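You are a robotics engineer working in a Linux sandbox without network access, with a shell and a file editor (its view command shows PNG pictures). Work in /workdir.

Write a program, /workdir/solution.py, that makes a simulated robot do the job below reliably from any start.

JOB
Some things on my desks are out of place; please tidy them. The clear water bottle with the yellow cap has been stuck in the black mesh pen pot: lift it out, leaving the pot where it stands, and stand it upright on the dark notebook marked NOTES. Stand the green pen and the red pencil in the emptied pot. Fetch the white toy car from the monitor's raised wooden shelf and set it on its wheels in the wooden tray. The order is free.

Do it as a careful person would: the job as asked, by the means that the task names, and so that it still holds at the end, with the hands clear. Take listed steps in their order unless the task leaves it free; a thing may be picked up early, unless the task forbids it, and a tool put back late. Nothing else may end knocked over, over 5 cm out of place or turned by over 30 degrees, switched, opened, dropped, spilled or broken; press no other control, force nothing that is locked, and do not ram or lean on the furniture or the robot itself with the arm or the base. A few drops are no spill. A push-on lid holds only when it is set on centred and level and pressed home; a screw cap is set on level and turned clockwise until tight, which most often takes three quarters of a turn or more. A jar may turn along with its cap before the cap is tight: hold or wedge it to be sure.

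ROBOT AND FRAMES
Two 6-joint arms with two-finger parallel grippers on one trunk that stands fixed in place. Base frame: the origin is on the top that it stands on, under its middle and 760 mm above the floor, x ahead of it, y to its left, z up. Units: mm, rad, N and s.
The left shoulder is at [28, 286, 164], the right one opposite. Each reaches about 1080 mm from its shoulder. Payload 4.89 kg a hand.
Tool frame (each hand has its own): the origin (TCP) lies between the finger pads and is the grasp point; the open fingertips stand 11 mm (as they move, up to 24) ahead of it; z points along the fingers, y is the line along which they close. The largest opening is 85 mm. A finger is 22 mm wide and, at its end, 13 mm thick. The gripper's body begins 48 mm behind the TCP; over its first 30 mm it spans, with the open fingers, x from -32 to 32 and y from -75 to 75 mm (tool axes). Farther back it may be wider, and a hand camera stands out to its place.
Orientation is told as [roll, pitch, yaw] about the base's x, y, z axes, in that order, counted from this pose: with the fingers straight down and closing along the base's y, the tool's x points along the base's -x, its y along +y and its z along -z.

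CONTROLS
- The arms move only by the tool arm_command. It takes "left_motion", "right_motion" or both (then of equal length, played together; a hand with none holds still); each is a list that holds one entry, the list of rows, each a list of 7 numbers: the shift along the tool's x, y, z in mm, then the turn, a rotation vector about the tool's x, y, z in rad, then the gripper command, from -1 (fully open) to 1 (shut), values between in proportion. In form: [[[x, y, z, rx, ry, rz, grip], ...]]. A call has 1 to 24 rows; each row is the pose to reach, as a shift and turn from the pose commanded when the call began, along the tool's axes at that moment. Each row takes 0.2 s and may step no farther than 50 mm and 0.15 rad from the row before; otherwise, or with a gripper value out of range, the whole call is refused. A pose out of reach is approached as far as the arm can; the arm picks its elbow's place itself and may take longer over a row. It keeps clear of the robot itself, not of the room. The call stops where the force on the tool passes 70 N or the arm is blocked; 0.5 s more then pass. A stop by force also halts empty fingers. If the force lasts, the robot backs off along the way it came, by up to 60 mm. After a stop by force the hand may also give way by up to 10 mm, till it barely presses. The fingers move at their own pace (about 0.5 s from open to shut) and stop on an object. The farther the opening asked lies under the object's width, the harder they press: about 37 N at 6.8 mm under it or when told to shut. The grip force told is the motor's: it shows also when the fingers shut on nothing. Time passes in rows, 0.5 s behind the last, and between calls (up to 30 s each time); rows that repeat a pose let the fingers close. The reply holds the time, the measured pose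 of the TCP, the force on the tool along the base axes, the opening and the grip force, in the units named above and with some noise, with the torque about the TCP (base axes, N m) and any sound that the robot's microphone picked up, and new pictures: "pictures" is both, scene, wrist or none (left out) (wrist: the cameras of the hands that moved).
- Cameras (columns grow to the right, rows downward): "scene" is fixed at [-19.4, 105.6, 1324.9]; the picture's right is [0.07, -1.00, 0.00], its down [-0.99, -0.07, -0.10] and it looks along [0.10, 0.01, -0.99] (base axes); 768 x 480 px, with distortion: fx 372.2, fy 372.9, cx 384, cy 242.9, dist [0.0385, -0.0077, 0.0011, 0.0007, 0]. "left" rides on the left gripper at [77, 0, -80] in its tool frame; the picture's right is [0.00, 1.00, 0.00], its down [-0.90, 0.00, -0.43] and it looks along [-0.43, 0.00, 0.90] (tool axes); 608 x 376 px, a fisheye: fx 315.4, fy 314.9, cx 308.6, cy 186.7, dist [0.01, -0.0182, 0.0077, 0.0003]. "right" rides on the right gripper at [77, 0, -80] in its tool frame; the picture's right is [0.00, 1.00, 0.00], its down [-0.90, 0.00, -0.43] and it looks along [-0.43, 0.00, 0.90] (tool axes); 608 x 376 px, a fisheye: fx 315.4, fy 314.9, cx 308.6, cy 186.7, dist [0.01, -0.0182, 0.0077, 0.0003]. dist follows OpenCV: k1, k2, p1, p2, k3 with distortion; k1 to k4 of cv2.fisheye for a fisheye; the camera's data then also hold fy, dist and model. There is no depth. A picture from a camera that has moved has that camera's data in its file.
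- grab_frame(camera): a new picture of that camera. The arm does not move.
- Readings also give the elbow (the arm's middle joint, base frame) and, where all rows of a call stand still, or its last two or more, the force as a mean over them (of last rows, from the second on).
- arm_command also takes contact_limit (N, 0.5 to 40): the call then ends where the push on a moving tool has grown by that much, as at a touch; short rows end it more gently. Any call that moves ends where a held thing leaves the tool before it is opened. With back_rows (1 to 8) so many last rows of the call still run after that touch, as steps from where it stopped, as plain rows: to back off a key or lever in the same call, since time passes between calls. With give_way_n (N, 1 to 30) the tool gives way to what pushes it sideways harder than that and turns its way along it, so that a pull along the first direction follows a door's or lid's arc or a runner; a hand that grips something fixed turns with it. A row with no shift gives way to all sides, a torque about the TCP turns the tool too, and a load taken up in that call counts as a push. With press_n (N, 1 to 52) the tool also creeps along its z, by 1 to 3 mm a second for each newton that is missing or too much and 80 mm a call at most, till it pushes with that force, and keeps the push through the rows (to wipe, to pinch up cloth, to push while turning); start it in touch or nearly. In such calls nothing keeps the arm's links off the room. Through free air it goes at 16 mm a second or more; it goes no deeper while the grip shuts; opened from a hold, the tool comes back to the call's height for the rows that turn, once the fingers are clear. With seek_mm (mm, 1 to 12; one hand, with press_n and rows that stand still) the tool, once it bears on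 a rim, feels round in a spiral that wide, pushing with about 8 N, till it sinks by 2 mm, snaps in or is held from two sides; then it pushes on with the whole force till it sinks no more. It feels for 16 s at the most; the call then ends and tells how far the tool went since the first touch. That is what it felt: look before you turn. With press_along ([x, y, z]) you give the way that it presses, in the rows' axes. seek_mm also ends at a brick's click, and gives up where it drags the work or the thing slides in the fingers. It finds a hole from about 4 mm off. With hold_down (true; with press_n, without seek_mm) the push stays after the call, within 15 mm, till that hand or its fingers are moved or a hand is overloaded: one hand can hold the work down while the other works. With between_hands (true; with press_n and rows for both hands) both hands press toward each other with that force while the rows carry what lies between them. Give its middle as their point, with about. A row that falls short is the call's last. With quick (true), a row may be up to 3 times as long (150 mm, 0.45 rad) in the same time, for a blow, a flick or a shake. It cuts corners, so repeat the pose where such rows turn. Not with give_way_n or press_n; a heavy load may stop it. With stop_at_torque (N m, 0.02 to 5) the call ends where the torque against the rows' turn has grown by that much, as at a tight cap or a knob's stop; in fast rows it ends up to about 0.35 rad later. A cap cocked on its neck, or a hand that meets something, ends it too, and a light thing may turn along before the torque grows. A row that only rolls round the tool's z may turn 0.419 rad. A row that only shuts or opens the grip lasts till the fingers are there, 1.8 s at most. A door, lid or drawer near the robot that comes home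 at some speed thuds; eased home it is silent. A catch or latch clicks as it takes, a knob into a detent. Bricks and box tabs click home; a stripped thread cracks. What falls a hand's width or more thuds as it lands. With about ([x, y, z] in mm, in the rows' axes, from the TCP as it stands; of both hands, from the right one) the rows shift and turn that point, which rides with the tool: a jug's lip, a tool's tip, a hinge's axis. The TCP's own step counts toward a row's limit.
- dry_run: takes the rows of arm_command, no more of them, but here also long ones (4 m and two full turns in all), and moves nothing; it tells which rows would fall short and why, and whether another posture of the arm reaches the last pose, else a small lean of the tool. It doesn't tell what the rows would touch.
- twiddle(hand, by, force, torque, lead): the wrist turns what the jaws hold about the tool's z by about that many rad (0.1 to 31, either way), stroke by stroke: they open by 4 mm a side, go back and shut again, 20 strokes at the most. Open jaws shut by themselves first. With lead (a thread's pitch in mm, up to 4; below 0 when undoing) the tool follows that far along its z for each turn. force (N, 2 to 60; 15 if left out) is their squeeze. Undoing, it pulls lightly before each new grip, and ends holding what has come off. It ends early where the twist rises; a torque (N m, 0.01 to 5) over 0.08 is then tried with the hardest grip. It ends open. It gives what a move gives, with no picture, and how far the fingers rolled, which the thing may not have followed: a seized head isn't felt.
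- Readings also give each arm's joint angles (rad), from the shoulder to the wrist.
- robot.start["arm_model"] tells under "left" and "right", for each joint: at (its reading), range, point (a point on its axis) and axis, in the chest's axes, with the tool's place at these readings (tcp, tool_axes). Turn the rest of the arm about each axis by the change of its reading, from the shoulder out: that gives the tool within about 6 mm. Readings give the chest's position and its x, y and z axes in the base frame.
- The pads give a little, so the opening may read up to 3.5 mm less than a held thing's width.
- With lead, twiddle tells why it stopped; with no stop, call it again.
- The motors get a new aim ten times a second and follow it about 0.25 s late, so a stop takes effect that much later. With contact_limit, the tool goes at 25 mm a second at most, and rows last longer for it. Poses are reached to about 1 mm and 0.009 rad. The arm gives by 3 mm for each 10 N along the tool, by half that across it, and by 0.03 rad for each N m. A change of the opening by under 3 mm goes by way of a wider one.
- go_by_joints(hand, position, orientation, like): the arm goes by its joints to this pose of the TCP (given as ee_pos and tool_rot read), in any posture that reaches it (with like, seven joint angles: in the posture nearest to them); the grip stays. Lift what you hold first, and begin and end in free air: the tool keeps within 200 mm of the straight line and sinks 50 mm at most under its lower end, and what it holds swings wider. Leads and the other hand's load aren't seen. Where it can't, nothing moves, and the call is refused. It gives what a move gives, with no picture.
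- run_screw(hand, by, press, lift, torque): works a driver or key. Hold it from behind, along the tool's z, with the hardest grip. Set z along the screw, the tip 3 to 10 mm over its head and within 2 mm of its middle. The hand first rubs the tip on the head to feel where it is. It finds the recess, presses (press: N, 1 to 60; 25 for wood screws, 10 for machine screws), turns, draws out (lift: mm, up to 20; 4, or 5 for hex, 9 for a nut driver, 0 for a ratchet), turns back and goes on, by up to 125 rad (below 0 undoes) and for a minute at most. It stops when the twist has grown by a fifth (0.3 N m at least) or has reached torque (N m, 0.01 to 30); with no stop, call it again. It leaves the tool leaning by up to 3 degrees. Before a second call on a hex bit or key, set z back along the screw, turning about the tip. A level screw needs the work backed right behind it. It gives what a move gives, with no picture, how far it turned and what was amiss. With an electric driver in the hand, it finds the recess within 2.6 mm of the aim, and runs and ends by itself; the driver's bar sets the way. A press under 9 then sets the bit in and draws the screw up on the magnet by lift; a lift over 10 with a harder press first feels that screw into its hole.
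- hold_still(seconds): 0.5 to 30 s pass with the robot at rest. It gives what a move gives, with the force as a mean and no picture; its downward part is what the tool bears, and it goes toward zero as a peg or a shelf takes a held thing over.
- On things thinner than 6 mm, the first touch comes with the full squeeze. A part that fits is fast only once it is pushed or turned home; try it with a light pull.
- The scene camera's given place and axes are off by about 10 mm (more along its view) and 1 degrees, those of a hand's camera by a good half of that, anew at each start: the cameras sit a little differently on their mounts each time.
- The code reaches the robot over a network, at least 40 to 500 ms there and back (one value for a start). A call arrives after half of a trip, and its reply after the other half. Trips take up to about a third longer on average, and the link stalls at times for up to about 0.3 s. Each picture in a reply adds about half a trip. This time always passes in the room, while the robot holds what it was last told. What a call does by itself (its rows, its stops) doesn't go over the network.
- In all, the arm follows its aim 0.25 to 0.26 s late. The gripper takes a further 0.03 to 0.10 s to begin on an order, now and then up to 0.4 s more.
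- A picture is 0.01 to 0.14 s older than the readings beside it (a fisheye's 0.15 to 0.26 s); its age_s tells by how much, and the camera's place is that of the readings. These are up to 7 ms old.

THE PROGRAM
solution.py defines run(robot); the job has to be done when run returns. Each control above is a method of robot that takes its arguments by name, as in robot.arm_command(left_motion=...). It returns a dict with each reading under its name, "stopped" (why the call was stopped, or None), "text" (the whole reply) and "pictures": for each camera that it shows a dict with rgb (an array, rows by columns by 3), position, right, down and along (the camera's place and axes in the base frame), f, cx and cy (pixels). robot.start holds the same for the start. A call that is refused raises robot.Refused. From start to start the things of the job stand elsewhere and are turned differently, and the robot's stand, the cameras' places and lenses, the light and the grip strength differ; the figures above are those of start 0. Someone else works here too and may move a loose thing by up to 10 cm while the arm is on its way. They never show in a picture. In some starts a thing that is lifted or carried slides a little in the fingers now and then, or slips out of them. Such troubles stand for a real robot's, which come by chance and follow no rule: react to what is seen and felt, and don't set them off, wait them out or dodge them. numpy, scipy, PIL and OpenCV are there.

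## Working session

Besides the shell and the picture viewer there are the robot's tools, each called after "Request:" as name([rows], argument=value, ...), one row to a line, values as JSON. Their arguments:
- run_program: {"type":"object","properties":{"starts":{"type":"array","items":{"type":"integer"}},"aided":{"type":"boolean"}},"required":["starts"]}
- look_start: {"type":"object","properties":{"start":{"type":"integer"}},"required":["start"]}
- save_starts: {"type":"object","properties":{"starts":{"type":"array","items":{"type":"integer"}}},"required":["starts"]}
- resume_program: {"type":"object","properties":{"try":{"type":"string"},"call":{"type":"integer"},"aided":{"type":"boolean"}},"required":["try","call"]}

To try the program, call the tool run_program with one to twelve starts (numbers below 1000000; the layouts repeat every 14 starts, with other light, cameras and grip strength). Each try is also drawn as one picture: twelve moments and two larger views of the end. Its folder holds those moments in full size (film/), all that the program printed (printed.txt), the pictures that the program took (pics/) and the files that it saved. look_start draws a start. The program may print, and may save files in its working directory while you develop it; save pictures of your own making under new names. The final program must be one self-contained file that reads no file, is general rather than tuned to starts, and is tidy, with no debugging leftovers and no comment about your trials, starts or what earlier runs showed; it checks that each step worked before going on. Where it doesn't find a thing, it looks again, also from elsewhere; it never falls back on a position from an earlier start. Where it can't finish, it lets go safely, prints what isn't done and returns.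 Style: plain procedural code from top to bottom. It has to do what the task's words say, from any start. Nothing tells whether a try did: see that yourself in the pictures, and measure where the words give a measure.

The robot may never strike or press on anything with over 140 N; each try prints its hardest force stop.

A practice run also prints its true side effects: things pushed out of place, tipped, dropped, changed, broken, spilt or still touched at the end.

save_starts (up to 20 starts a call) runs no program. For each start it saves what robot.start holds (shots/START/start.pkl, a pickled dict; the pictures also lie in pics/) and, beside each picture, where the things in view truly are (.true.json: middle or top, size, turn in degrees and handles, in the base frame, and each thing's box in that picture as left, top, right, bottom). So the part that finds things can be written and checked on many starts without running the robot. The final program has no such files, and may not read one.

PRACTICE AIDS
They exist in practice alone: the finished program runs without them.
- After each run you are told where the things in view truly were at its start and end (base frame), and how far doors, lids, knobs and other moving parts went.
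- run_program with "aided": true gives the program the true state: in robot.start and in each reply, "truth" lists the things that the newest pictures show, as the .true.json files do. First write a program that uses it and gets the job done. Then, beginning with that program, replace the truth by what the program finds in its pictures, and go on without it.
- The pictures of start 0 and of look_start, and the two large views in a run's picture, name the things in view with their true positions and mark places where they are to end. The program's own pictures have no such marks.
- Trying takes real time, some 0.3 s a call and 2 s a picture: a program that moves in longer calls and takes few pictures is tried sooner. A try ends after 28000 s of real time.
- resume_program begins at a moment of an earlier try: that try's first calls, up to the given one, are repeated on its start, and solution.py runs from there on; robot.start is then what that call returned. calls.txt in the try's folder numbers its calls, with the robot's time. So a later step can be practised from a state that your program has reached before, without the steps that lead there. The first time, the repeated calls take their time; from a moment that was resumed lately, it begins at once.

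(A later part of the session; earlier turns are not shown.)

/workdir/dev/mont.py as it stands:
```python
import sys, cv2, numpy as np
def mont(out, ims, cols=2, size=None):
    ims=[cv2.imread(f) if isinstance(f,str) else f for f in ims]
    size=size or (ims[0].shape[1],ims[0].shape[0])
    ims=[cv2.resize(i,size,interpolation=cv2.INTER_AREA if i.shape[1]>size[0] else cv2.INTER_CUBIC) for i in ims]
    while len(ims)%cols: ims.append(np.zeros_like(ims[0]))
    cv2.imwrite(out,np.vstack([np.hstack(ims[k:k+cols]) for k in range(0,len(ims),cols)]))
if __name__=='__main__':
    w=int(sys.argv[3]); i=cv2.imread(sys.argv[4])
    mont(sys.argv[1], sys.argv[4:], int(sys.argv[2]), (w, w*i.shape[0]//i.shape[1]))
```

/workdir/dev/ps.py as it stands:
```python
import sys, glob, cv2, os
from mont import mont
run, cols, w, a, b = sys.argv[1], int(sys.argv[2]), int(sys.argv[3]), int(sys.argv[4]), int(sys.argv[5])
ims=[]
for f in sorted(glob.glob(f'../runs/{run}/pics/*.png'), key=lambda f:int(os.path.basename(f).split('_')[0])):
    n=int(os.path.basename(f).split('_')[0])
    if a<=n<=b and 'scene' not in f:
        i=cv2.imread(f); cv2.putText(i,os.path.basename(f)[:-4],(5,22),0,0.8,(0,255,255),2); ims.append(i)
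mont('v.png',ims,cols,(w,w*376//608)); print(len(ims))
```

View /workdir/dev/v.png

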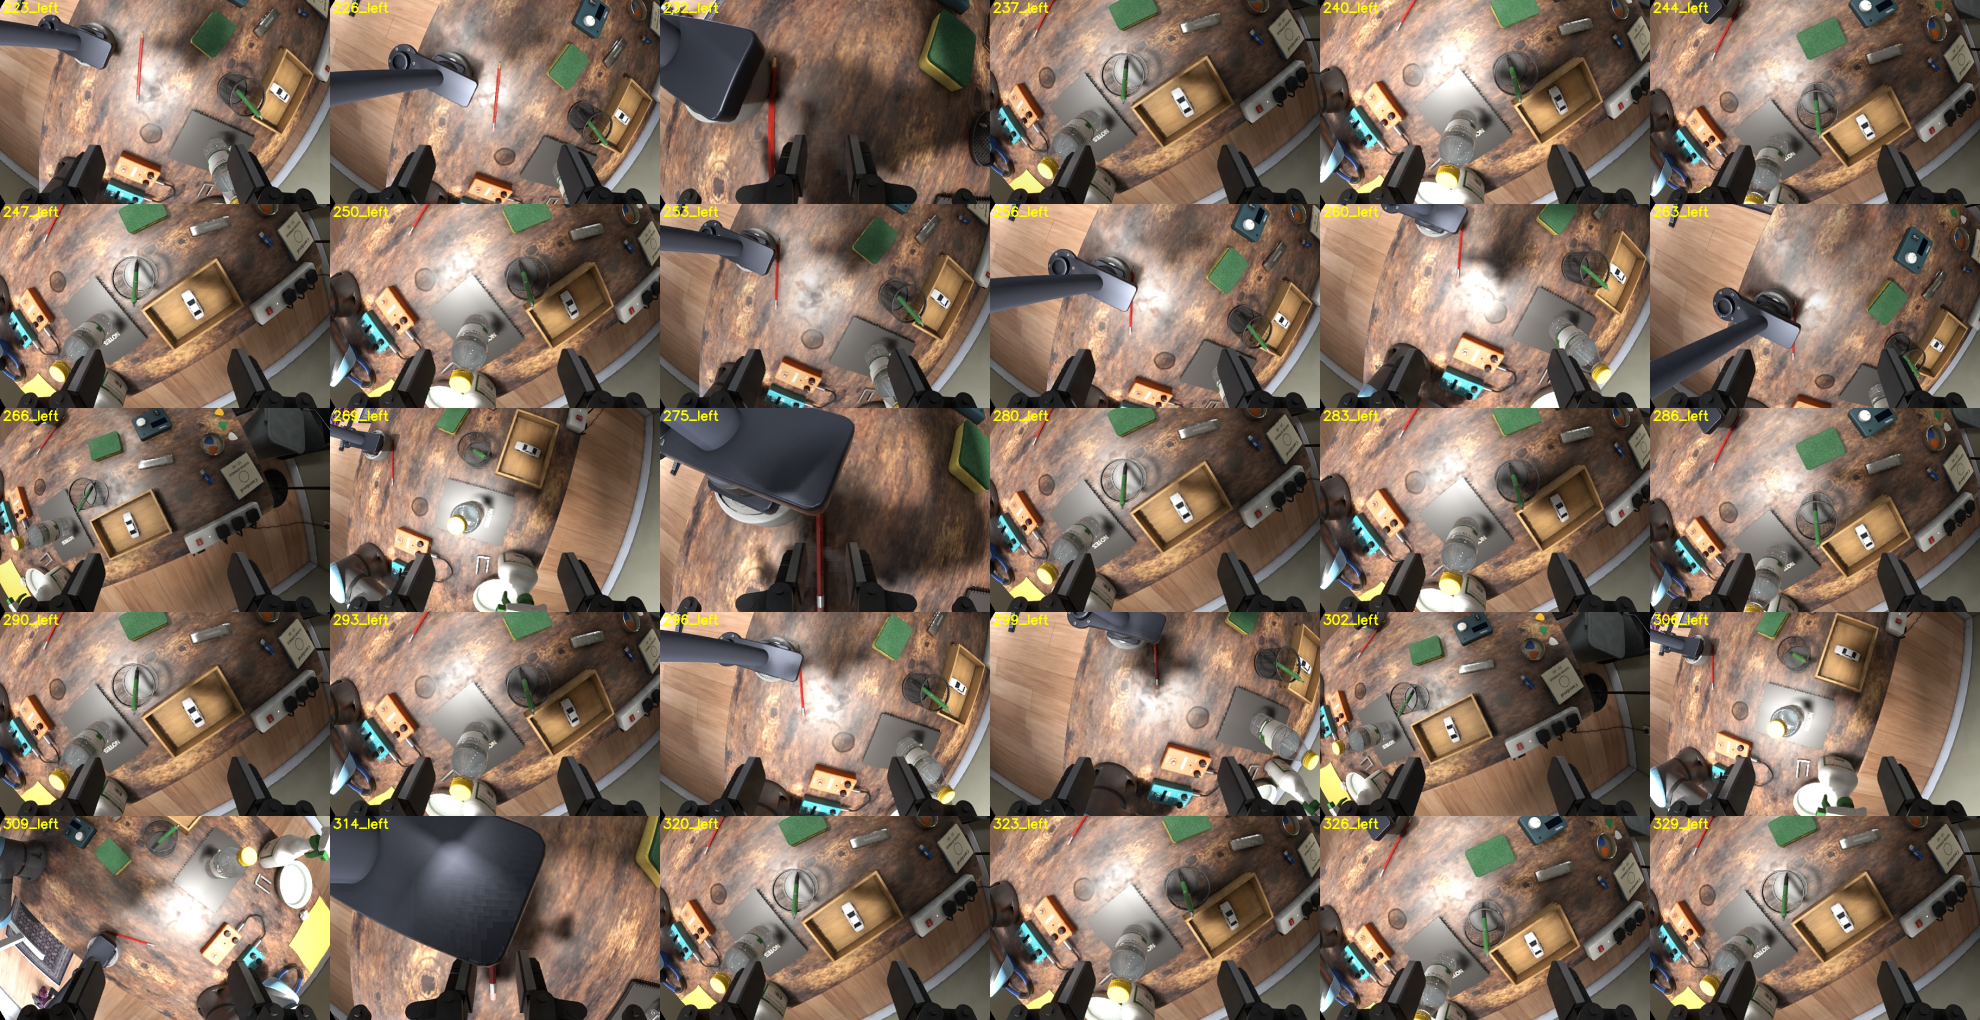

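Request:
run_program(starts=[225,212,213,214,215,216,217,218,219,220,221,222], aided=false)

```text
start 225: the program ran to its end; ended at 418 s after 262 calls; force stops 0; side effects: none; picture: runs/037_start225/film.png
truly, at the start (base frame, mm): water bottle middle [400.0, 0.0, 111.0], turned 0.0 degrees; notebook middle [440.0, -160.0, 7.0], turned -88.0 degrees; pen middle [115.0, 47.0, 5.0], turned 63.0 degrees; pen pot top [400.0, 0.0, 4.0], turned 0.0 degrees; pencil middle [132.0, -109.0, 4.0], turned 16.0 degrees; toy coupe middle [-53.0, 947.0, 167.0], turned 4.0 degrees; wooden tray top [530.0, 60.0, 6.0], turned 90.0 degrees; spray bottle trigger middle [563.0, -270.0, 225.0], turned to -0.0 degrees (shut 0.0, open 20.0); lid middle [400.0, 0.0, 214.0], turned 0.0 degrees; power strip switch middle [652.0, 215.0, 40.0], turned to 12.0 degrees (shut -12.0, open 12.0); wooden tray middle [530.0, 60.0, 23.0], turned 90.0 degrees; spray bottle middle [600.0, -270.0, 135.0], turned 0.0 degrees; harmonica middle [400.0, 200.0, 11.0], turned -105.0 degrees; pen pot middle [400.0, 0.0, 49.0], turned 0.0 degrees; aa battery middle [501.0, 314.0, 7.0], turned 20.0 degrees; guitar capo middle [512.0, -312.0, 6.0], turned 100.0 degrees
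truly, at the end (base frame, mm): water bottle middle [439.0, -164.0, 120.0], turned 0.0 degrees; notebook middle [440.0, -160.0, 7.0], turned -88.0 degrees; pen middle [404.0, -5.0, 63.0], turned -32.0 degrees; pen pot top [400.0, 0.0, 4.0], turned 0.0 degrees; pencil middle [418.0, -2.0, 77.0], turned -33.0 degrees; toy coupe middle [524.0, 60.0, 18.0], turned -180.0 degrees; wooden tray top [530.0, 60.0, 6.0], turned 90.0 degrees; monitor power button middle [117.0, 897.0, 356.0], slid to -0.0 (shut 0.0, open 1.0); brightness button middle [78.0, 905.0, 356.0], slid to -0.0 (shut 0.0, open 1.0); microphone middle [320.0, 1090.0, 529.0], turned 0.0 degrees; studio speaker middle [97.0, 1036.0, 247.0], turned -17.0 degrees
truly, parts that move: spray bottle trigger turns from 0 (shut) to 20 (open) degrees: -0 at the start, -0 to -0 on the way, -0 at the end; power strip switch turns from -12 (shut) to 12 (open) degrees: 12 at the start, 12 to 12 on the way, 12 at the end; capo jaw turns from 0 (shut) to 25 (open) degrees: -0 at the start, -0 to -0 on the way, -0 at the end; drive gain knob turns from 0 (shut) to 270 (open) degrees: 135 at the start, 135 to 135 on the way, 135 at the end; drive tone knob turns from 0 (shut) to 270 (open) degrees: 135 at the start, 135 to 135 on the way, 135 at the end; tempo dial turns from 0 (shut) to 270 (open) degrees: 67.5 at the start, 67.5 to 67.5 on the way, 67.5 at the end; metronome switch turns from -12 (shut) to 12 (open) degrees: -12 at the start, -12 to -12 on the way, -12 at the end; drive pedal footswitch slides from 0 (shut) to 2 (open) mm: -0 at the start, -0 to -0 on the way, -0 at the end

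start 212: the program ran to its end; ended at 517 s after 264 calls; force stops 0; side effects: none; picture: runs/037_start212/film.png
truly, at the start (base frame, mm): water bottle middle [400.0, 0.0, 111.0], turned 0.0 degrees; notebook middle [550.0, -141.0, 7.0], turned -89.0 degrees; pen middle [69.0, -188.0, 5.0], turned 172.0 degrees; pen pot top [400.0, 0.0, 4.0], turned 0.0 degrees; pencil middle [133.0, 77.0, 4.0], turned -138.0 degrees; toy coupe middle [-53.0, 947.0, 167.0], turned 4.0 degrees; wooden tray top [530.0, 60.0, 6.0], turned 90.0 degrees; spray bottle trigger middle [563.0, -275.0, 225.0], turned to -0.0 degrees (shut 0.0, open 20.0); spray bottle middle [599.0, -272.0, 135.0], turned 5.0 degrees; lid middle [400.0, 0.0, 214.0], turned 0.0 degrees; capo jaw middle [526.0, -310.0, 6.0], turned to -0.0 degrees (shut 0.0, open 25.0); guitar capo middle [512.0, -312.0, 6.0], turned 100.0 degrees; water dish middle [590.0, -400.0, 20.0], turned 0.0 degrees; patch lead middle [408.0, -375.0, 11.0]; patch lead plug middle [349.0, -331.0, 18.0], turned -90.0 degrees; wooden tray middle [530.0, 60.0, 23.0], turned 90.0 degrees
truly, at the end (base frame, mm): water bottle middle [545.0, -143.0, 120.0], turned 0.0 degrees; notebook middle [550.0, -141.0, 7.0], turned -89.0 degrees; pen middle [403.0, -1.0, 63.0], turned 150.0 degrees; pen pot top [399.0, 0.0, 4.0], turned 0.0 degrees; pencil middle [417.0, 0.0, 76.0], turned 151.0 degrees; toy coupe middle [527.0, 58.0, 18.0], turned -134.0 degrees; wooden tray top [530.0, 60.0, 6.0], turned 90.0 degrees; microphone middle [320.0, 1090.0, 529.0], turned 0.0 degrees; microphone boom middle [672.0, 1027.0, 504.0], turned to -0.1 degrees (shut 0.0, open 40.0); studio speaker middle [97.0, 1036.0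, 247.0], turned -17.0 degrees
truly, parts that move: spray bottle trigger turns from 0 (shut) to 20 (open) degrees: -0 at the start, -0 to -0 on the way, -0 at the end; capo jaw turns from 0 (shut) to 25 (open) degrees: -0 at the start, -0 to -0 on the way, -0 at the end; drive gain knob turns from 0 (shut) to 270 (open) degrees: 135 at the start, 135 to 135 on the way, 135 at the end; power strip switch turns from -12 (shut) to 12 (open) degrees: 12 at the start, 12 to 12 on the way, 12 at the end; tempo dial turns from 0 (shut) to 270 (open) degrees: 67.5 at the start, 67.5 to 67.5 on the way, 67.5 at the end; metronome switch turns from -12 (shut) to 12 (open) degrees: -12 at the start, -12 to -12 on the way, -12 at the end; drive pedal footswitch slides from 0 (shut) to 2 (open) mm: -0 at the start, -0 to -0 on the way, -0 at the end; drive tone knob turns from 0 (shut) to 270 (open) degrees: 135 at the start, 135 to 135 on the way, 135 at the end

start 213: the program ran to its end; ended at 472 s after 267 calls; force stops 0; side effects: none; picture: runs/037_start213/film.png
truly, at the start (base frame, mm): water bottle middle [400.0, 0.0, 111.0], turned 0.0 degrees; notebook middle [440.0, -160.0, 7.0], turned -88.0 degrees; pen middle [162.0, -219.0, 5.0], turned 34.0 degrees; pen pot top [400.0, 0.0, 4.0], turned 0.0 degrees; pencil middle [154.0, 33.0, 4.0], turned 66.0 degrees; toy coupe middle [-53.0, 947.0, 167.0], turned 4.0 degrees; wooden tray top [530.0, 60.0, 6.0], turned 90.0 degrees; spray bottle trigger middle [563.0, -270.0, 225.0], turned to -0.0 degrees (shut 0.0, open 20.0); spray bottle middle [600.0, -270.0, 135.0], turned 0.0 degrees; water dish middle [590.0, -400.0, 20.0], turned 0.0 degrees; capo jaw middle [526.0, -310.0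, 6.0], turned to -0.0 degrees (shut 0.0, open 25.0); guitar capo middle [512.0, -312.0, 6.0], turned 100.0 degrees; power strip switch middle [652.0, 215.0, 40.0], turned to 12.0 degrees (shut -12.0, open 12.0); crumpled paper ball middle [549.0, -520.0, 16.0]; lid middle [400.0, 0.0, 214.0], turned 0.0 degrees; patch lead middle [408.0, -375.0, 11.0]
truly, at the end (base frame, mm): water bottle middle [436.0, -159.0, 120.0], turned 0.0 degrees; notebook middle [440.0, -160.0, 7.0], turned -88.0 degrees; pen middle [404.0, -4.0, 63.0], turned -30.0 degrees; pen pot top [400.0, 0.0, 4.0], turned 0.0 degrees; pencil middle [418.0, -1.0, 77.0], turned -31.0 degrees; toy coupe middle [530.0, 65.0, 18.0], turned 174.0 degrees; wooden tray top [530.0, 60.0, 6.0], turned 90.0 degrees; microphone middle [320.0, 1090.0, 529.0], turned 0.0 degrees; microphone boom middle [672.0, 1027.0, 504.0], turned to -0.1 degrees (shut 0.0, open 40.0); studio speaker middle [97.0, 1036.0, 247.0], turned -17.0 degrees
truly, parts that move: spray bottle trigger turns from 0 (shut) to 20 (open) degrees: -0 at the start, -0 to -0 on the way, -0 at the end; capo jaw turns from 0 (shut) to 25 (open) degrees: -0 at the start, -0 to -0 on the way, -0 at the end; power strip switch turns from -12 (shut) to 12 (open) degrees: 12 at the start, 12 to 12 on the way, 12 at the end; tempo dial turns from 0 (shut) to 270 (open) degrees: 67.5 at the start, 67.5 to 67.5 on the way, 67.5 at the end; metronome switch turns from -12 (shut) to 12 (open) degrees: -12 at the start, -12 to -12 on the way, -12 at the end; drive gain knob turns from 0 (shut) to 270 (open) degrees: 135 at the start, 135 to 135 on the way, 135 at the end; drive tone knob turns from 0 (shut) to 270 (open) degrees: 135 at the start,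 135 to 135 on the way, 135 at the end; monitor screen turns from 0 (shut) to 15 (open) degrees: -0 at the start, -0 to -0 on the way, -0 at the end

start 214: the program ran to its end; ended at 523 s after 319 calls; force stops 0; side effects: none; picture: runs/037_start214/film.png
truly, at the start (base frame, mm): water bottle middle [350.0, 50.0, 111.0], turned 0.0 degrees; notebook middle [390.0, -110.0, 7.0], turned -88.0 degrees; pen middle [112.0, 219.0, 5.0], turned -50.0 degrees; pen pot top [350.0, 50.0, 4.0], turned 0.0 degrees; pencil middle [120.0, -111.0, 4.0], turned 132.0 degrees; toy coupe middle [-103.0, 997.0, 167.0], turned 4.0 degrees; wooden tray top [480.0, 110.0, 6.0], turned 90.0 degrees; spray bottle trigger middle [513.0, -220.0, 225.0], turned to -0.0 degrees (shut 0.0, open 20.0); power strip switch middle [602.0, 265.0, 40.0], turned to 12.0 degrees (shut -12.0, open 12.0); spray bottle middle [550.0, -220.0, 135.0], turned 0.0 degrees; aa battery middle [451.0, 364.0, 7.0], turned 20.0 degrees; guitar string box middle [491.0, 468.0, 12.0], turned -81.0 degrees; bass string box middle [495.0, 468.0, 4.0], turned -90.0 degrees; guitar pick middle [385.0, 421.0, 5.0], turned -180.0 degrees; pick tin middle [370.0, 420.0, 12.0], turned 0.0 degrees; harmonica middle [350.0, 250.0, 11.0], turned -105.0 degrees
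truly, at the end (base frame, mm): water bottle middle [387.0, -112.0, 120.0], turned 2.0 degrees; notebook middle [390.0, -110.0, 7.0], turned -88.0 degrees; pen middle [355.0, 46.0, 62.0], turned -29.0 degrees; pen pot top [350.0, 50.0, 4.0], turned 0.0 degrees; pencil middle [359.0, 35.0, 76.0], turned 154.0 degrees; toy coupe middle [460.0, 114.0, 18.0], turned 178.0 degrees; wooden tray top [480.0, 110.0, 6.0], turned 90.0 degrees; microphone boom middle [622.0, 1077.0, 504.0], turned to -0.1 degrees (shut 0.0, open 40.0)
truly, parts that move: spray bottle trigger turns from 0 (shut) to 20 (open) degrees: -0 at the start, -0 to -0 on the way, -0 at the end; power strip switch turns from -12 (shut) to 12 (open) degrees: 12 at the start, 12 to 12 on the way, 12 at the end; capo jaw turns from 0 (shut) to 25 (open) degrees: -0 at the start, -0 to -0 on the way, -0 at the end; drive gain knob turns from 0 (shut) to 270 (open) degrees: 135 at the start, 135 to 135 on the way, 135 at the end; tempo dial turns from 0 (shut) to 270 (open) degrees: 67.5 at the start, 67.5 to 67.5 on the way, 67.5 at the end; drive tone knob turns from 0 (shut) to 270 (open) degrees: 135 at the start, 135 to 135 on the way, 135 at the end; drive pedal footswitch slides from 0 (shut) to 2 (open) mm: -0 at the start, -0 to -0 on the way, -0 at the end; echo time knob turns from 0 (shut) to 270 (open) degrees: 135 at the start, 135 to 135 on the way, 135 at the end
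pen into the pot: the left arm did not get where it should (stopped in row 13 (left hand): the held thing left the tool; the commanded pose is now the measured one)

start 215: the program ran to its end; ended at 554 s after 293 calls; force stops 0; side effects: none; picture: runs/037_start215/film.png
truly, at the start (base frame, mm): water bottle middle [350.0, 0.0, 111.0], turned 0.0 degrees; notebook middle [390.0, -160.0, 7.0], turned -88.0 degrees; pen middle [135.0, 45.0, 5.0], turned -91.0 degrees; pen pot top [350.0, 0.0, 4.0], turned 0.0 degrees; pencil middle [207.0, -116.0, 4.0], turned 82.0 degrees; toy coupe middle [-103.0, 947.0, 167.0], turned 4.0 degrees; wooden tray top [480.0, 60.0, 6.0], turned 90.0 degrees; spray bottle trigger middle [513.0, -270.0, 225.0], turned to -0.0 degrees (shut 0.0, open 20.0); spray bottle middle [550.0, -270.0, 135.0], turned 0.0 degrees; lid middle [350.0, 0.0, 214.0], turned 0.0 degrees; power strip switch middle [602.0, 215.0, 40.0], turned to 12.0 degrees (shut -12.0, open 12.0); water dish middle [540.0, -400.0, 20.0], turned 0.0 degrees; crumpled paper ball middle [499.0, -520.0, 16.0]; wooden tray middle [480.0, 60.0, 23.0], turned 90.0 degrees; capo jaw middle [476.0, -310.0, 6.0], turned to -0.0 degrees (shut 0.0, open 25.0); guitar capo middle [462.0, -312.0, 6.0], turned 100.0 degrees
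truly, at the end (base frame, mm): water bottle middle [386.0, -159.0, 120.0], turned 0.0 degrees; notebook middle [390.0, -160.0, 7.0], turned -88.0 degrees; pen middle [353.0, 9.0, 63.0], turned -159.0 degrees; pen pot top [350.0, 1.0, 4.0], turned 0.0 degrees; pencil middle [369.0, -11.0, 79.0], turned 158.0 degrees; toy coupe middle [472.0, 63.0, 18.0], turned 180.0 degrees; wooden tray top [480.0, 60.0, 6.0], turned 90.0 degrees; microphone middle [270.0, 1090.0, 529.0], turned 0.0 degrees; microphone boom middle [622.0, 1027.0, 504.0], turned to -0.1 degrees (shut 0.0, open 40.0); studio speaker middle [47.0, 1036.0, 247.0], turned -17.0 degrees
truly, parts that move: spray bottle trigger turns from 0 (shut) to 20 (open) degrees: -0 at the start, -0 to -0 on the way, -0 at the end; power strip switch turns from -12 (shut) to 12 (open) degrees: 12 at the start, 12 to 12 on the way, 12 at the end; capo jaw turns from 0 (shut) to 25 (open) degrees: -0 at the start, -0 to -0 on the way, -0 at the end; drive gain knob turns from 0 (shut) to 270 (open) degrees: 135 at the start, 135 to 135 on the way, 135 at the end; drive pedal footswitch slides from 0 (shut) to 2 (open) mm: -0 at the start, -0 to -0 on the way, -0 at the end; drive tone knob turns from 0 (shut) to 270 (open) degrees: 135 at the start, 135 to 135 on the way, 135 at the end; tempo dial turns from 0 (shut) to 270 (open) degrees: 67.5 at the start, 67.5 to 67.5 on the way, 67.5 at the end; metronome switch turns from -12 (shut) to 12 (open) degrees: -12 at the start, -12 to -12 on the way, -12 at the end
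pencil into the pot: the fingers are 0 mm apart and do not hold it as they should

start 216: the program ran to its end; ended at 565 s after 368 calls; force stops 0; side effects: none; picture: runs/037_start216/film.png
truly, at the start (base frame, mm): water bottle middle [400.0, 0.0, 111.0], turned 0.0 degrees; notebook middle [440.0, -160.0, 7.0], turned -88.0 degrees; pen middle [220.0, -5.0, 5.0], turned 171.0 degrees; pen pot top [400.0, 0.0, 4.0], turned 0.0 degrees; pencil middle [78.0, -143.0, 4.0], turned 137.0 degrees; toy coupe middle [-53.0, 947.0, 167.0], turned 4.0 degrees; wooden tray top [530.0, 60.0, 6.0], turned 90.0 degrees; spray bottle trigger middle [563.0, -270.0, 225.0], turned to -0.0 degrees (shut 0.0, open 20.0); lid middle [400.0, 0.0, 214.0], turned 0.0 degrees; spray bottle middle [600.0, -270.0, 135.0], turned 0.0 degrees; guitar capo middle [512.0, -312.0, 6.0], turned 100.0 degrees; patch lead middle [408.0, -375.0, 11.0]; capo jaw middle [526.0, -310.0, 6.0], turned to -0.0 degrees (shut 0.0, open 25.0); water dish middle [590.0, -400.0, 20.0], turned 0.0 degrees; drive tone knob middle [316.0, -332.0, 43.0], turned to 135.0 degrees (shut 0.0, open 270.0); patch lead plug middle [349.0, -331.0, 18.0], turned -90.0 degrees
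truly, at the end (base frame, mm): water bottle middle [438.0, -158.0, 120.0], turned 1.0 degrees; notebook middle [440.0, -160.0, 7.0], turned -88.0 degrees; pen middle [403.0, -4.0, 63.0], turned 155.0 degrees; pen pot top [400.0, 0.0, 4.0], turned 0.0 degrees; pencil middle [416.0, -1.0, 75.0], turned 155.0 degrees; toy coupe middle [528.0, 64.0, 18.0], turned 128.0 degrees; wooden tray top [530.0, 60.0, 6.0], turned 90.0 degrees; microphone middle [320.0, 1090.0, 529.0], turned 0.0 degrees; microphone boom middle [672.0, 1027.0, 504.0], turned to -0.1 degrees (shut 0.0, open 40.0); studio speaker middle [97.0, 1036.0, 247.0], turned -17.0 degrees
truly, parts that move: spray bottle trigger turns from 0 (shut) to 20 (open) degrees: -0 at the start, -0 to -0 on the way, -0 at the end; capo jaw turns from 0 (shut) to 25 (open) degrees: -0 at the start, -0 to -0 on the way, -0 at the end; drive tone knob turns from 0 (shut) to 270 (open) degrees: 135 at the start, 135 to 135 on the way, 135 at the end; echo time knob turns from 0 (shut) to 270 (open) degrees: 135 at the start, 135 to 135 on the way, 135 at the end; power strip switch turns from -12 (shut) to 12 (open) degrees: 12 at the start, 12 to 12 on the way, 12 at the end; tempo dial turns from 0 (shut) to 270 (open) degrees: 67.5 at the start, 67.5 to 67.5 on the way, 67.5 at the end; metronome switch turns from -12 (shut) to 12 (open) degrees: -12 at the start, -12 to -12 on the way, -12 at the end; drive gain knob turns from 0 (shut) to 270 (open) degrees: 135 at the start, 135 to 135 on the way, 135 at the end
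car into the tray: the left arm did not get where it should (stopped in row 16 (left hand): the held thing left the tool; the commanded pose is now the measured one)
car into the tray: the tray is nowhere to be seen
pencil into the pot: the left arm did not get where it should (stopped in row 2 (left hand): the held thing left the tool; the commanded pose is now the measured one)
pencil into the pot: the left arm did not get where it should (stopped in row 2 (left hand): the held thing left the tool; the commanded pose is now the measured one)

start 217: the program ran to its end; ended at 2567 s after 807 calls; force stops 0; side effects: car white was dropped, not set down; picture: runs/037_start217/film.png
truly, at the start (base frame, mm): water bottle middle [400.0, 0.0, 111.0], turned 0.0 degrees; notebook middle [440.0, -160.0, 7.0], turned -88.0 degrees; pen middle [101.0, 114.0, 5.0], turned 46.0 degrees; pen pot top [400.0, 0.0, 4.0], turned 0.0 degrees; pencil middle [192.0, -90.0, 4.0], turned -136.0 degrees; toy coupe middle [-53.0, 947.0, 167.0], turned 4.0 degrees; wooden tray top [530.0, 60.0, 6.0], turned 90.0 degrees; spray bottle trigger middle [563.0, -270.0, 225.0], turned to -0.0 degrees (shut 0.0, open 20.0); lid middle [400.0, 0.0, 214.0], turned 0.0 degrees; spray bottle middle [600.0, -270.0, 135.0], turned 0.0 degrees; power strip switch middle [652.0, 215.0, 40.0], turned to 12.0 degrees (shut -12.0, open 12.0); aa battery middle [501.0, 314.0, 7.0], turned 20.0 degrees; harmonica middle [400.0, 200.0, 11.0], turned -105.0 degrees; guitar pick middle [435.0, 371.0, 5.0], turned -180.0 degrees; pick tin middle [420.0, 370.0, 12.0], turned 0.0 degrees; guitar pick middle [405.0, 369.0, 5.0], turned 0.0 degrees
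truly, at the end (base frame, mm): water bottle middle [441.0, -162.0, 120.0], turned 0.0 degrees; notebook middle [440.0, -160.0, 7.0], turned -88.0 degrees; pen middle [405.0, 6.0, 62.0], turned 26.0 degrees; pen pot top [400.0, 0.0, 4.0], turned 0.0 degrees; pencil middle [416.0, 2.0, 75.0], turned -154.0 degrees; wooden tray top [530.0, 60.0, 6.0], turned 90.0 degrees; studio speaker middle [97.0, 1036.0, 247.0], turned -17.0 degrees
truly, parts that move: spray bottle trigger turns from 0 (shut) to 20 (open) degrees: -0 at the start, -0 to -0 on the way, -0 at the end; power strip switch turns from -12 (shut) to 12 (open) degrees: 12 at the start, 12 to 12 on the way, 12 at the end; capo jaw turns from 0 (shut) to 25 (open) degrees: -0 at the start, -0 to -0 on the way, -0 at the end; drive gain knob turns from 0 (shut) to 270 (open) degrees: 135 at the start, 135 to 135 on the way, 135 at the end; drive tone knob turns from 0 (shut) to 270 (open) degrees: 135 at the start, 135 to 135 on the way, 135 at the end; tempo dial turns from 0 (shut) to 270 (open) degrees: 67.5 at the start, 67.5 to 67.5 on the way, 67.5 at the end; metronome switch turns from -12 (shut) to 12 (open) degrees: -12 at the start, -12 to -12 on the way, -12 at the end; drive pedal footswitch slides from 0 (shut) to 2 (open) mm: -0 at the start, -0 to -0 on the way, -0 at the end
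car into the tray: the left arm did not get where it should (stopped in row 10 (left hand): the held thing left the tool; the commanded pose is now the measured one)
car into the tray: the car is nowhere to be seen
car into the tray: there is no room to take the car
car into the tray: the car is nowhere to be seen
the car is nowhere to be seen
car into the tray: there is no room to take the car
car into the tray: the car is nowhere to be seen
car into the tray: the car is nowhere to be seen
car into the tray: there is no room to take the car
the car is nowhere to be seen
Not done: car into the tray

start 218: the program ran to its end; ended at 460 s after 262 calls; force stops 0; side effects: none; picture: runs/037_start218/film.png
truly, at the start (base frame, mm): water bottle middle [350.0, 0.0, 111.0], turned 0.0 degrees; notebook middle [390.0, -160.0, 7.0], turned -88.0 degrees; pen middle [61.0, 133.0, 5.0], turned 17.0 degrees; pen pot top [350.0, 0.0, 4.0], turned 0.0 degrees; pencil middle [219.0, -89.0, 4.0], turned 91.0 degrees; toy coupe middle [-103.0, 947.0, 167.0], turned 4.0 degrees; wooden tray top [480.0, 60.0, 6.0], turned 90.0 degrees; spray bottle trigger middle [513.0, -270.0, 225.0], turned to -0.0 degrees (shut 0.0, open 20.0); spray bottle middle [550.0, -270.0, 135.0], turned 0.0 degrees; power strip switch middle [602.0, 215.0, 40.0], turned to 12.0 degrees (shut -12.0, open 12.0); lid middle [350.0, 0.0, 214.0], turned 0.0 degrees; guitar string box middle [491.0, 418.0, 12.0], turned -81.0 degrees; bass string box middle [495.0, 418.0, 4.0], turned -90.0 degrees; capo jaw middle [476.0, -310.0, 6.0], turned to -0.0 degrees (shut 0.0, open 25.0); guitar capo middle [462.0, -312.0, 6.0], turned 100.0 degrees; aa battery middle [451.0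, 314.0, 7.0], turned 20.0 degrees
truly, at the end (base frame, mm): water bottle middle [388.0, -162.0, 120.0], turned 1.0 degrees; notebook middle [390.0, -160.0, 7.0], turned -88.0 degrees; pen middle [354.0, -3.0, 63.0], turned -30.0 degrees; pen pot top [349.0, 0.0, 4.0], turned 0.0 degrees; pencil middle [357.0, -16.0, 76.0], turned 149.0 degrees; toy coupe middle [480.0, 62.0, 18.0], turned -135.0 degrees; wooden tray top [480.0, 60.0, 6.0], turned 90.0 degrees; studio speaker middle [47.0, 1036.0, 247.0], turned -17.0 degrees
truly, parts that move: spray bottle trigger turns from 0 (shut) to 20 (open) degrees: -0 at the start, -0 to -0 on the way, -0 at the end; power strip switch turns from -12 (shut) to 12 (open) degrees: 12 at the start, 12 to 12 on the way, 12 at the end; capo jaw turns from 0 (shut) to 25 (open) degrees: -0 at the start, -0 to -0 on the way, -0 at the end; drive gain knob turns from 0 (shut) to 270 (open) degrees: 135 at the start, 135 to 135 on the way, 135 at the end; drive pedal footswitch slides from 0 (shut) to 2 (open) mm: -0 at the start, -0 to -0 on the way, -0 at the end; drive tone knob turns from 0 (shut) to 270 (open) degrees: 135 at the start, 135 to 135 on the way, 135 at the end; tempo dial turns from 0 (shut) to 270 (open) degrees: 67.5 at the start, 67.5 to 67.5 on the way, 67.5 at the end; metronome switch turns from -12 (shut) to 12 (open) degrees: -12 at the start, -12 to -12 on the way, -12 at the end

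start 219: the program ran to its end; ended at 420 s after 263 calls; force stops 0; side effects: none; picture: runs/037_start219/film.png
truly, at the start (base frame, mm): water bottle middle [400.0, 0.0, 111.0], turned 0.0 degrees; notebook middle [440.0, -160.0, 7.0], turned -88.0 degrees; pen middle [98.0, 39.0, 5.0], turned 92.0 degrees; pen pot top [400.0, 0.0, 4.0], turned 0.0 degrees; pencil middle [292.0, -161.0, 4.0], turned 105.0 degrees; toy coupe middle [-53.0, 947.0, 167.0], turned 4.0 degrees; wooden tray top [530.0, 60.0, 6.0], turned 90.0 degrees; spray bottle trigger middle [563.0, -270.0, 225.0], turned to -0.0 degrees (shut 0.0, open 20.0); spray bottle middle [600.0, -270.0, 135.0], turned 0.0 degrees; lid middle [400.0, 0.0, 214.0], turned 0.0 degrees; power strip switch middle [652.0, 215.0, 40.0], turned to 12.0 degrees (shut -12.0, open 12.0); guitar capo middle [512.0, -312.0, 6.0], turned 100.0 degrees; capo jaw middle [526.0, -310.0, 6.0], turned to -0.0 degrees (shut 0.0, open 25.0); drive gain knob middle [316.0, -298.0, 43.0], turned to 135.0 degrees (shut 0.0, open 270.0); drive tone knob middle [316.0, -332.0, 43.0], turned to 135.0 degrees (shut 0.0, open 270.0); patch lead plug middle [349.0, -331.0, 18.0], turned -90.0 degrees
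truly, at the end (base frame, mm): water bottle middle [435.0, -159.0, 120.0], turned 2.0 degrees; notebook middle [440.0, -160.0, 7.0], turned -88.0 degrees; pen middle [404.0, -5.0, 63.0], turned -31.0 degrees; pen pot top [400.0, 0.0, 4.0], turned 0.0 degrees; pencil middle [417.0, -2.0, 77.0], turned -32.0 degrees; toy coupe middle [528.0, 62.0, 18.0], turned 179.0 degrees; wooden tray top [530.0, 60.0, 6.0], turned 90.0 degrees; monitor power button middle [117.0, 897.0, 356.0], slid to -0.0 (shut 0.0, open 1.0); brightness button middle [78.0, 905.0, 356.0], slid to -0.0 (shut 0.0, open 1.0); studio speaker middle [97.0, 1036.0, 247.0], turned -17.0 degrees
truly, parts that move: spray bottle trigger turns from 0 (shut) to 20 (open) degrees: -0 at the start, -0 to -0 on the way, -0 at the end; power strip switch turns from -12 (shut) to 12 (open) degrees: 12 at the start, 12 to 12 on the way, 12 at the end; capo jaw turns from 0 (shut) to 25 (open) degrees: -0 at the start, -0 to -0 on the way, -0 at the end; drive gain knob turns from 0 (shut) to 270 (open) degrees: 135 at the start, 135 to 135 on the way, 135 at the end; drive tone knob turns from 0 (shut) to 270 (open) degrees: 135 at the start, 135 to 135 on the way, 135 at the end; tempo dial turns from 0 (shut) to 270 (open) degrees: 67.5 at the start, 67.5 to 67.5 on the way, 67.5 at the end; metronome switch turns from -12 (shut) to 12 (open) degrees: -12 at the start, -12 to -12 on the way, -12 at the end; drive pedal footswitch slides from 0 (shut) to 2 (open) mm: -0 at the start, -0 to -0 on the way, -0 at the end

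start 220: the program ran to its end; ended at 445 s after 295 calls; force stops 0; side effects: none; picture: runs/037_start220/film.png
truly, at the start (base frame, mm): water bottle middle [400.0, 0.0, 111.0], turned 0.0 degrees; notebook middle [440.0, -160.0, 7.0], turned -88.0 degrees; pen middle [109.0, -22.0, 5.0], turned 115.0 degrees; pen pot top [400.0, 0.0, 4.0], turned 0.0 degrees; pencil middle [249.0, -132.0, 4.0], turned 94.0 degrees; toy coupe middle [-53.0, 947.0, 167.0], turned 4.0 degrees; wooden tray top [530.0, 60.0, 6.0], turned 90.0 degrees; spray bottle trigger middle [563.0, -270.0, 225.0], turned to -0.0 degrees (shut 0.0, open 20.0); spray bottle middle [600.0, -270.0, 135.0], turned 0.0 degrees; lid middle [400.0, 0.0, 214.0], turned 0.0 degrees; capo jaw middle [526.0, -310.0, 6.0], turned to -0.0 degrees (shut 0.0, open 25.0); guitar capo middle [512.0, -312.0, 6.0], turned 100.0 degrees; water dish middle [590.0, -400.0, 20.0], turned 0.0 degrees; patch lead middle [408.0, -375.0, 11.0]; wooden tray middle [530.0, 60.0, 23.0], turned 90.0 degrees; patch lead plug middle [349.0, -331.0, 18.0], turned -90.0 degrees
truly, at the end (base frame, mm): water bottle middle [435.0, -162.0, 120.0], turned 1.0 degrees; notebook middle [440.0, -160.0, 7.0], turned -88.0 degrees; pen middle [401.0, -4.0, 63.0], turned 122.0 degrees; pen pot top [400.0, 0.0, 4.0], turned 0.0 degrees; pencil middle [414.0, -8.0, 76.0], turned 126.0 degrees; toy coupe middle [527.0, 62.0, 18.0], turned 177.0 degrees; wooden tray top [530.0, 60.0, 6.0], turned 90.0 degrees; studio speaker middle [97.0, 1036.0, 247.0], turned -17.0 degrees
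truly, parts that move: spray bottle trigger turns from 0 (shut) to 20 (open) degrees: -0 at the start, -0 to -0 on the way, -0 at the end; capo jaw turns from 0 (shut) to 25 (open) degrees: -0 at the start, -0 to -0 on the way, -0 at the end; drive tone knob turns from 0 (shut) to 270 (open) degrees: 135 at the start, 135 to 135 on the way, 135 at the end; power strip switch turns from -12 (shut) to 12 (open) degrees: 12 at the start, 12 to 12 on the way, 12 at the end; tempo dial turns from 0 (shut) to 270 (open) degrees: 67.5 at the start, 67.5 to 67.5 on the way, 67.5 at the end; metronome switch turns from -12 (shut) to 12 (open) degrees: -12 at the start, -12 to -12 on the way, -12 at the end; drive gain knob turns from 0 (shut) to 270 (open) degrees: 135 at the start, 135 to 135 on the way, 135 at the end; drive pedal footswitch slides from 0 (shut) to 2 (open) mm: -0 at the start, -0 to -0 on the way, -0 at the end
pencil into the pot: the pencil is not held where it should be

start 221: the program ran to its end; ended at 528 s after 294 calls; force stops 0; side effects: none; picture: runs/037_start221/film.png
truly, at the start (base frame, mm): water bottle middle [400.0, 0.0, 111.0], turned 0.0 degrees; notebook middle [440.0, -160.0, 7.0], turned -88.0 degrees; pen middle [260.0, -50.0, 5.0], turned 96.0 degrees; pen pot top [400.0, 0.0, 4.0], turned 0.0 degrees; pencil middle [152.0, -84.0, 4.0], turned 145.0 degrees; toy coupe middle [-53.0, 947.0, 167.0], turned 4.0 degrees; wooden tray top [530.0, 60.0, 6.0], turned 90.0 degrees; spray bottle trigger middle [563.0, -270.0, 225.0], turned to -0.0 degrees (shut 0.0, open 20.0); spray bottle middle [600.0, -270.0, 135.0], turned 0.0 degrees; power strip switch middle [652.0, 215.0, 40.0], turned to 12.0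 degrees (shut -12.0, open 12.0); lid middle [400.0, 0.0, 214.0], turned 0.0 degrees; guitar capo middle [512.0, -312.0, 6.0], turned 100.0 degrees; capo jaw middle [526.0, -310.0, 6.0], turned to -0.0 degrees (shut 0.0, open 25.0); wooden tray middle [530.0, 60.0, 23.0], turned 90.0 degrees; water dish middle [590.0, -400.0, 20.0], turned 0.0 degrees; patch lead middle [408.0, -375.0, 11.0]
truly, at the end (base frame, mm): water bottle middle [438.0, -160.0, 120.0], turned 1.0 degrees; notebook middle [440.0, -160.0, 7.0], turned -88.0 degrees; pen middle [403.0, -5.0, 62.0], turned 123.0 degrees; pen pot top [400.0, 0.0, 4.0], turned 0.0 degrees; pencil middle [417.0, -6.0, 76.0], turned 129.0 degrees; toy coupe middle [530.0, 60.0, 18.0], turned -136.0 degrees; wooden tray top [530.0, 60.0, 6.0], turned 90.0 degrees; studio speaker middle [97.0, 1036.0, 247.0], turned -17.0 degrees
truly, parts that move: spray bottle trigger turns from 0 (shut) to 20 (open) degrees: -0 at the start, -0 to -0 on the way, -0 at the end; power strip switch turns from -12 (shut) to 12 (open) degrees: 12 at the start, 12 to 12 on the way, 12 at the end; capo jaw turns from 0 (shut) to 25 (open) degrees: -0 at the start, -0 to -0 on the way, -0 at the end; drive gain knob turns from 0 (shut) to 270 (open) degrees: 135 at the start, 135 to 135 on the way, 135 at the end; drive tone knob turns from 0 (shut) to 270 (open) degrees: 135 at the start, 135 to 135 on the way, 135 at the end; tempo dial turns from 0 (shut) to 270 (open) degrees: 67.5 at the start, 67.5 to 67.5 on the way, 67.5 at the end; metronome switch turns from -12 (shut) to 12 (open) degrees: -12 at the start, -12 to -12 on the way, -12 at the end; drive pedal footswitch slides from 0 (shut) to 2 (open) mm: -0 at the start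, -0 to -0 on the way, -0 at the end
pencil into the pot: the fingers are 0 mm apart and do not hold it as they should

start 222: the program ran to its end; ended at 524 s after 297 calls; force stops 0; side effects: none; picture: runs/037_start222/film.png
truly, at the start (base frame, mm): water bottle middle [350.0, 50.0, 111.0], turned 0.0 degrees; notebook middle [390.0, -110.0, 7.0], turned -88.0 degrees; pen middle [245.0, -20.0, 5.0], turned 98.0 degrees; pen pot top [350.0, 50.0, 4.0], turned 0.0 degrees; pencil middle [125.0, -9.0, 4.0], turned 111.0 degrees; toy coupe middle [-103.0, 997.0, 167.0], turned 4.0 degrees; wooden tray top [480.0, 110.0, 6.0], turned 90.0 degrees; spray bottle trigger middle [513.0, -220.0, 225.0], turned to -0.0 degrees (shut 0.0, open 20.0); spray bottle middle [550.0, -220.0, 135.0], turned 0.0 degrees; lid middle [350.0, 50.0, 214.0], turned 0.0 degrees; power strip switch middle [602.0, 265.0, 40.0], turned to 12.0 degrees (shut -12.0, open 12.0); capo jaw middle [476.0, -260.0, 6.0], turned to -0.0 degrees (shut 0.0, open 25.0); guitar capo middle [462.0, -262.0, 6.0], turned 100.0 degrees; water dish middle [540.0, -350.0, 20.0], turned 0.0 degrees; patch lead middle [358.0, -325.0, 11.0]; aa battery middle [451.0, 364.0, 7.0], turned 20.0 degrees
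truly, at the end (base frame, mm): water bottle middle [388.0, -109.0, 120.0], turned 0.0 degrees; notebook middle [390.0, -110.0, 7.0], turned -88.0 degrees; pen middle [363.0, 35.0, 71.0], turned 128.0 degrees; pen pot top [350.0, 50.0, 4.0], turned 0.0 degrees; pencil middle [354.0, 34.0, 75.0], turned 121.0 degrees; toy coupe middle [472.0, 111.0, 18.0], turned -180.0 degrees; wooden tray top [480.0, 110.0, 6.0], turned 90.0 degrees; monitor power button middle [67.0, 947.0, 356.0], slid to -0.0 (shut 0.0, open 1.0); brightness button middle [28.0, 955.0, 356.0], slid to -0.0 (shut 0.0, open 1.0); microphone middle [270.0, 1140.0, 529.0], turned 0.0 degrees
truly, parts that move: spray bottle trigger turns from 0 (shut) to 20 (open) degrees: -0 at the start, -0 to -0 on the way, -0 at the end; power strip switch turns from -12 (shut) to 12 (open) degrees: 12 at the start, 12 to 12 on the way, 12 at the end; capo jaw turns from 0 (shut) to 25 (open) degrees: -0 at the start, -0 to -0 on the way, -0 at the end; drive gain knob turns from 0 (shut) to 270 (open) degrees: 135 at the start, 135 to 135 on the way, 135 at the end; tempo dial turns from 0 (shut) to 270 (open) degrees: 67.5 at the start, 67.5 to 67.5 on the way, 67.5 at the end; drive tone knob turns from 0 (shut) to 270 (open) degrees: 135 at the start, 135 to 135 on the way, 135 at the end; drive pedal footswitch slides from 0 (shut) to 2 (open) mm: -0 at the start, -0 to -0 on the way, -0 at the end; echo time knob turns from 0 (shut) to 270 (open) degrees: 135 at the start, 135 to 135 on the way, 135 at the end
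pen into the pot: the left arm did not get where it should (stopped in row 1 (left hand): the held thing left the tool; the commanded pose is now the measured one)
```

```bash
cd /workdir/dev; sed -n 112,140p ../runs/037_start217/calls.txt | tr '\n' ';'; python3 ps.py 037_start217 5 400 126 195
```

```text
112 213.5 s hold_still;113 213.9 s grab_frame;114 217.1 s arm_command;115 222.4 s arm_command;116 223.8 s hold_still;117 224.2 s grab_frame;118 226.1 s arm_command;119 227.5 s hold_still;120 227.9 s grab_frame;121 229.7 s arm_command;122 231.0 s hold_still;123 231.4 s grab_frame;124 238.6 s arm_command;125 239.7 s arm_command;126 241.5 s arm_command;127 242.8 s arm_command;128 245.7 s arm_command;129 247.4 s arm_command;130 248.9 s arm_command;131 250.2 s arm_command;132 257.0 s arm_command;133 262.3 s arm_command;134 265.0 s arm_command;135 266.4 s hold_still;136 266.7 s grab_frame;137 269.1 s arm_command;138 270.5 s hold_still;139 270.8 s grab_frame;140 279.2 s arm_command;15
```

View /workdir/dev/v.png

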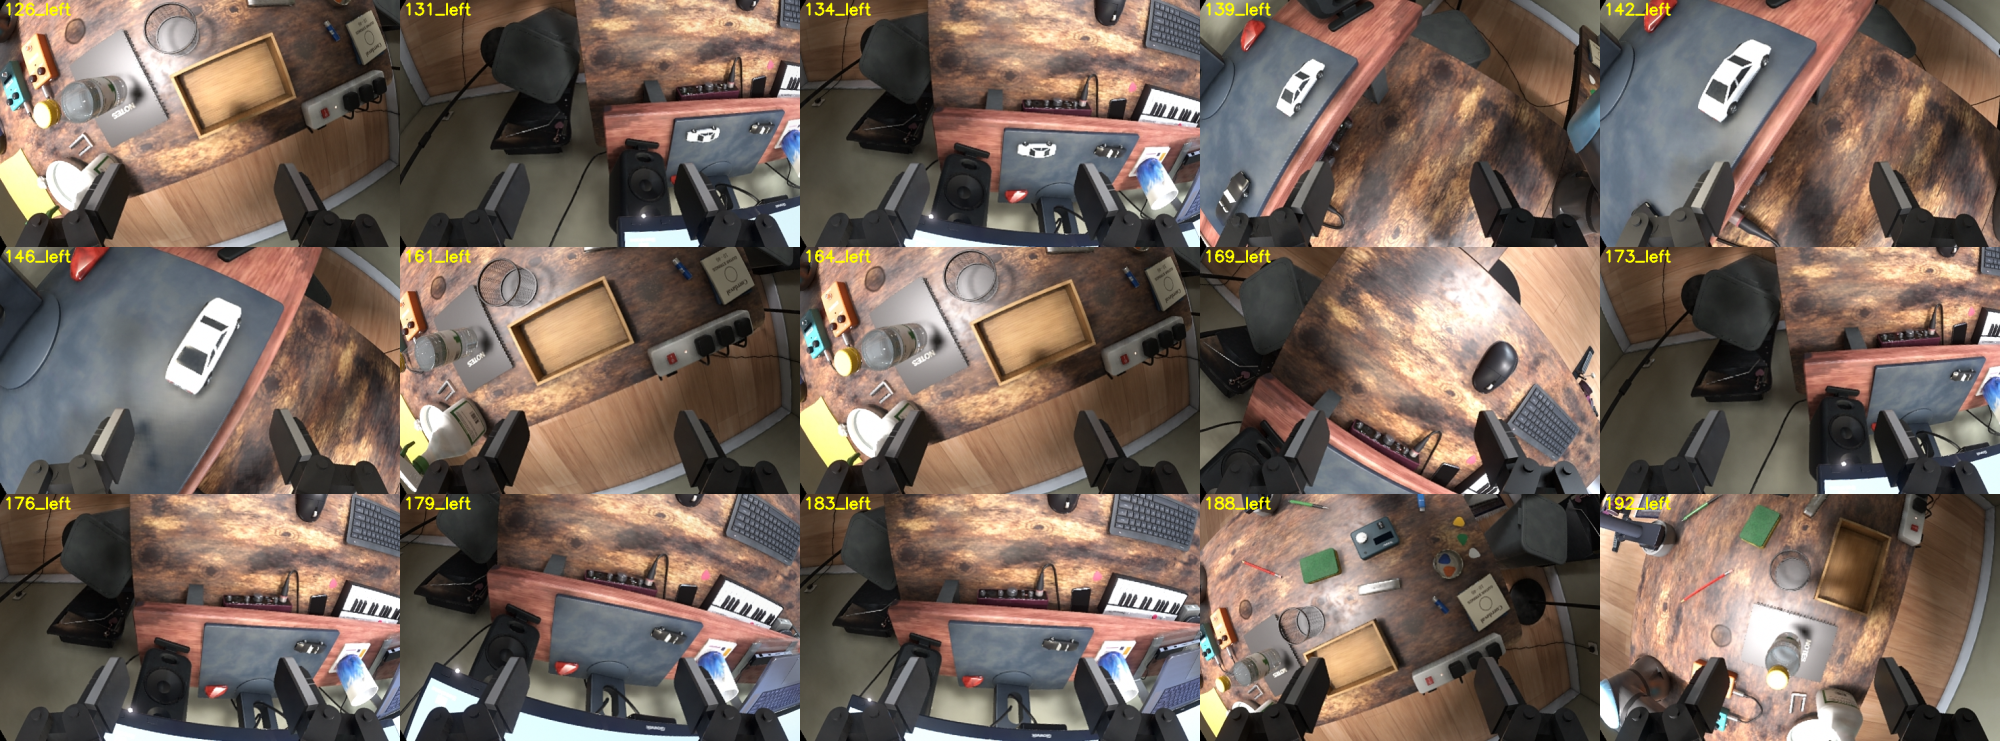

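```bash
cd /workdir/dev; python3 ps.py 037_start217 5 400 193 290; cat ../runs/037_start217/pics/169_left.json | head -c 700; ls ../runs/037_start217/film
```

```text
26
{"position": [24.4, 679.2, 413.2], "right": [-0.7862, -0.618, -0.0001], "down": [-0.5952, 0.7573, 0.2688], "along": [-0.166, 0.2114, -0.9632], "f": 315.4, "cx": 308.6, "cy": 186.7, "fy": 314.9, "dist": [0.01, -0.0182, 0.0077, 0.0003], "model": "fisheye", "age_s": 0.203}00_0s.png
01_66s.png
02_135s.png
03_217s.png
04_347s.png
05_603s.png
06_867s.png
07_1209s.png
08_1503s.png
09_1860s.png
10_2173s.png
11_2567s.png
```

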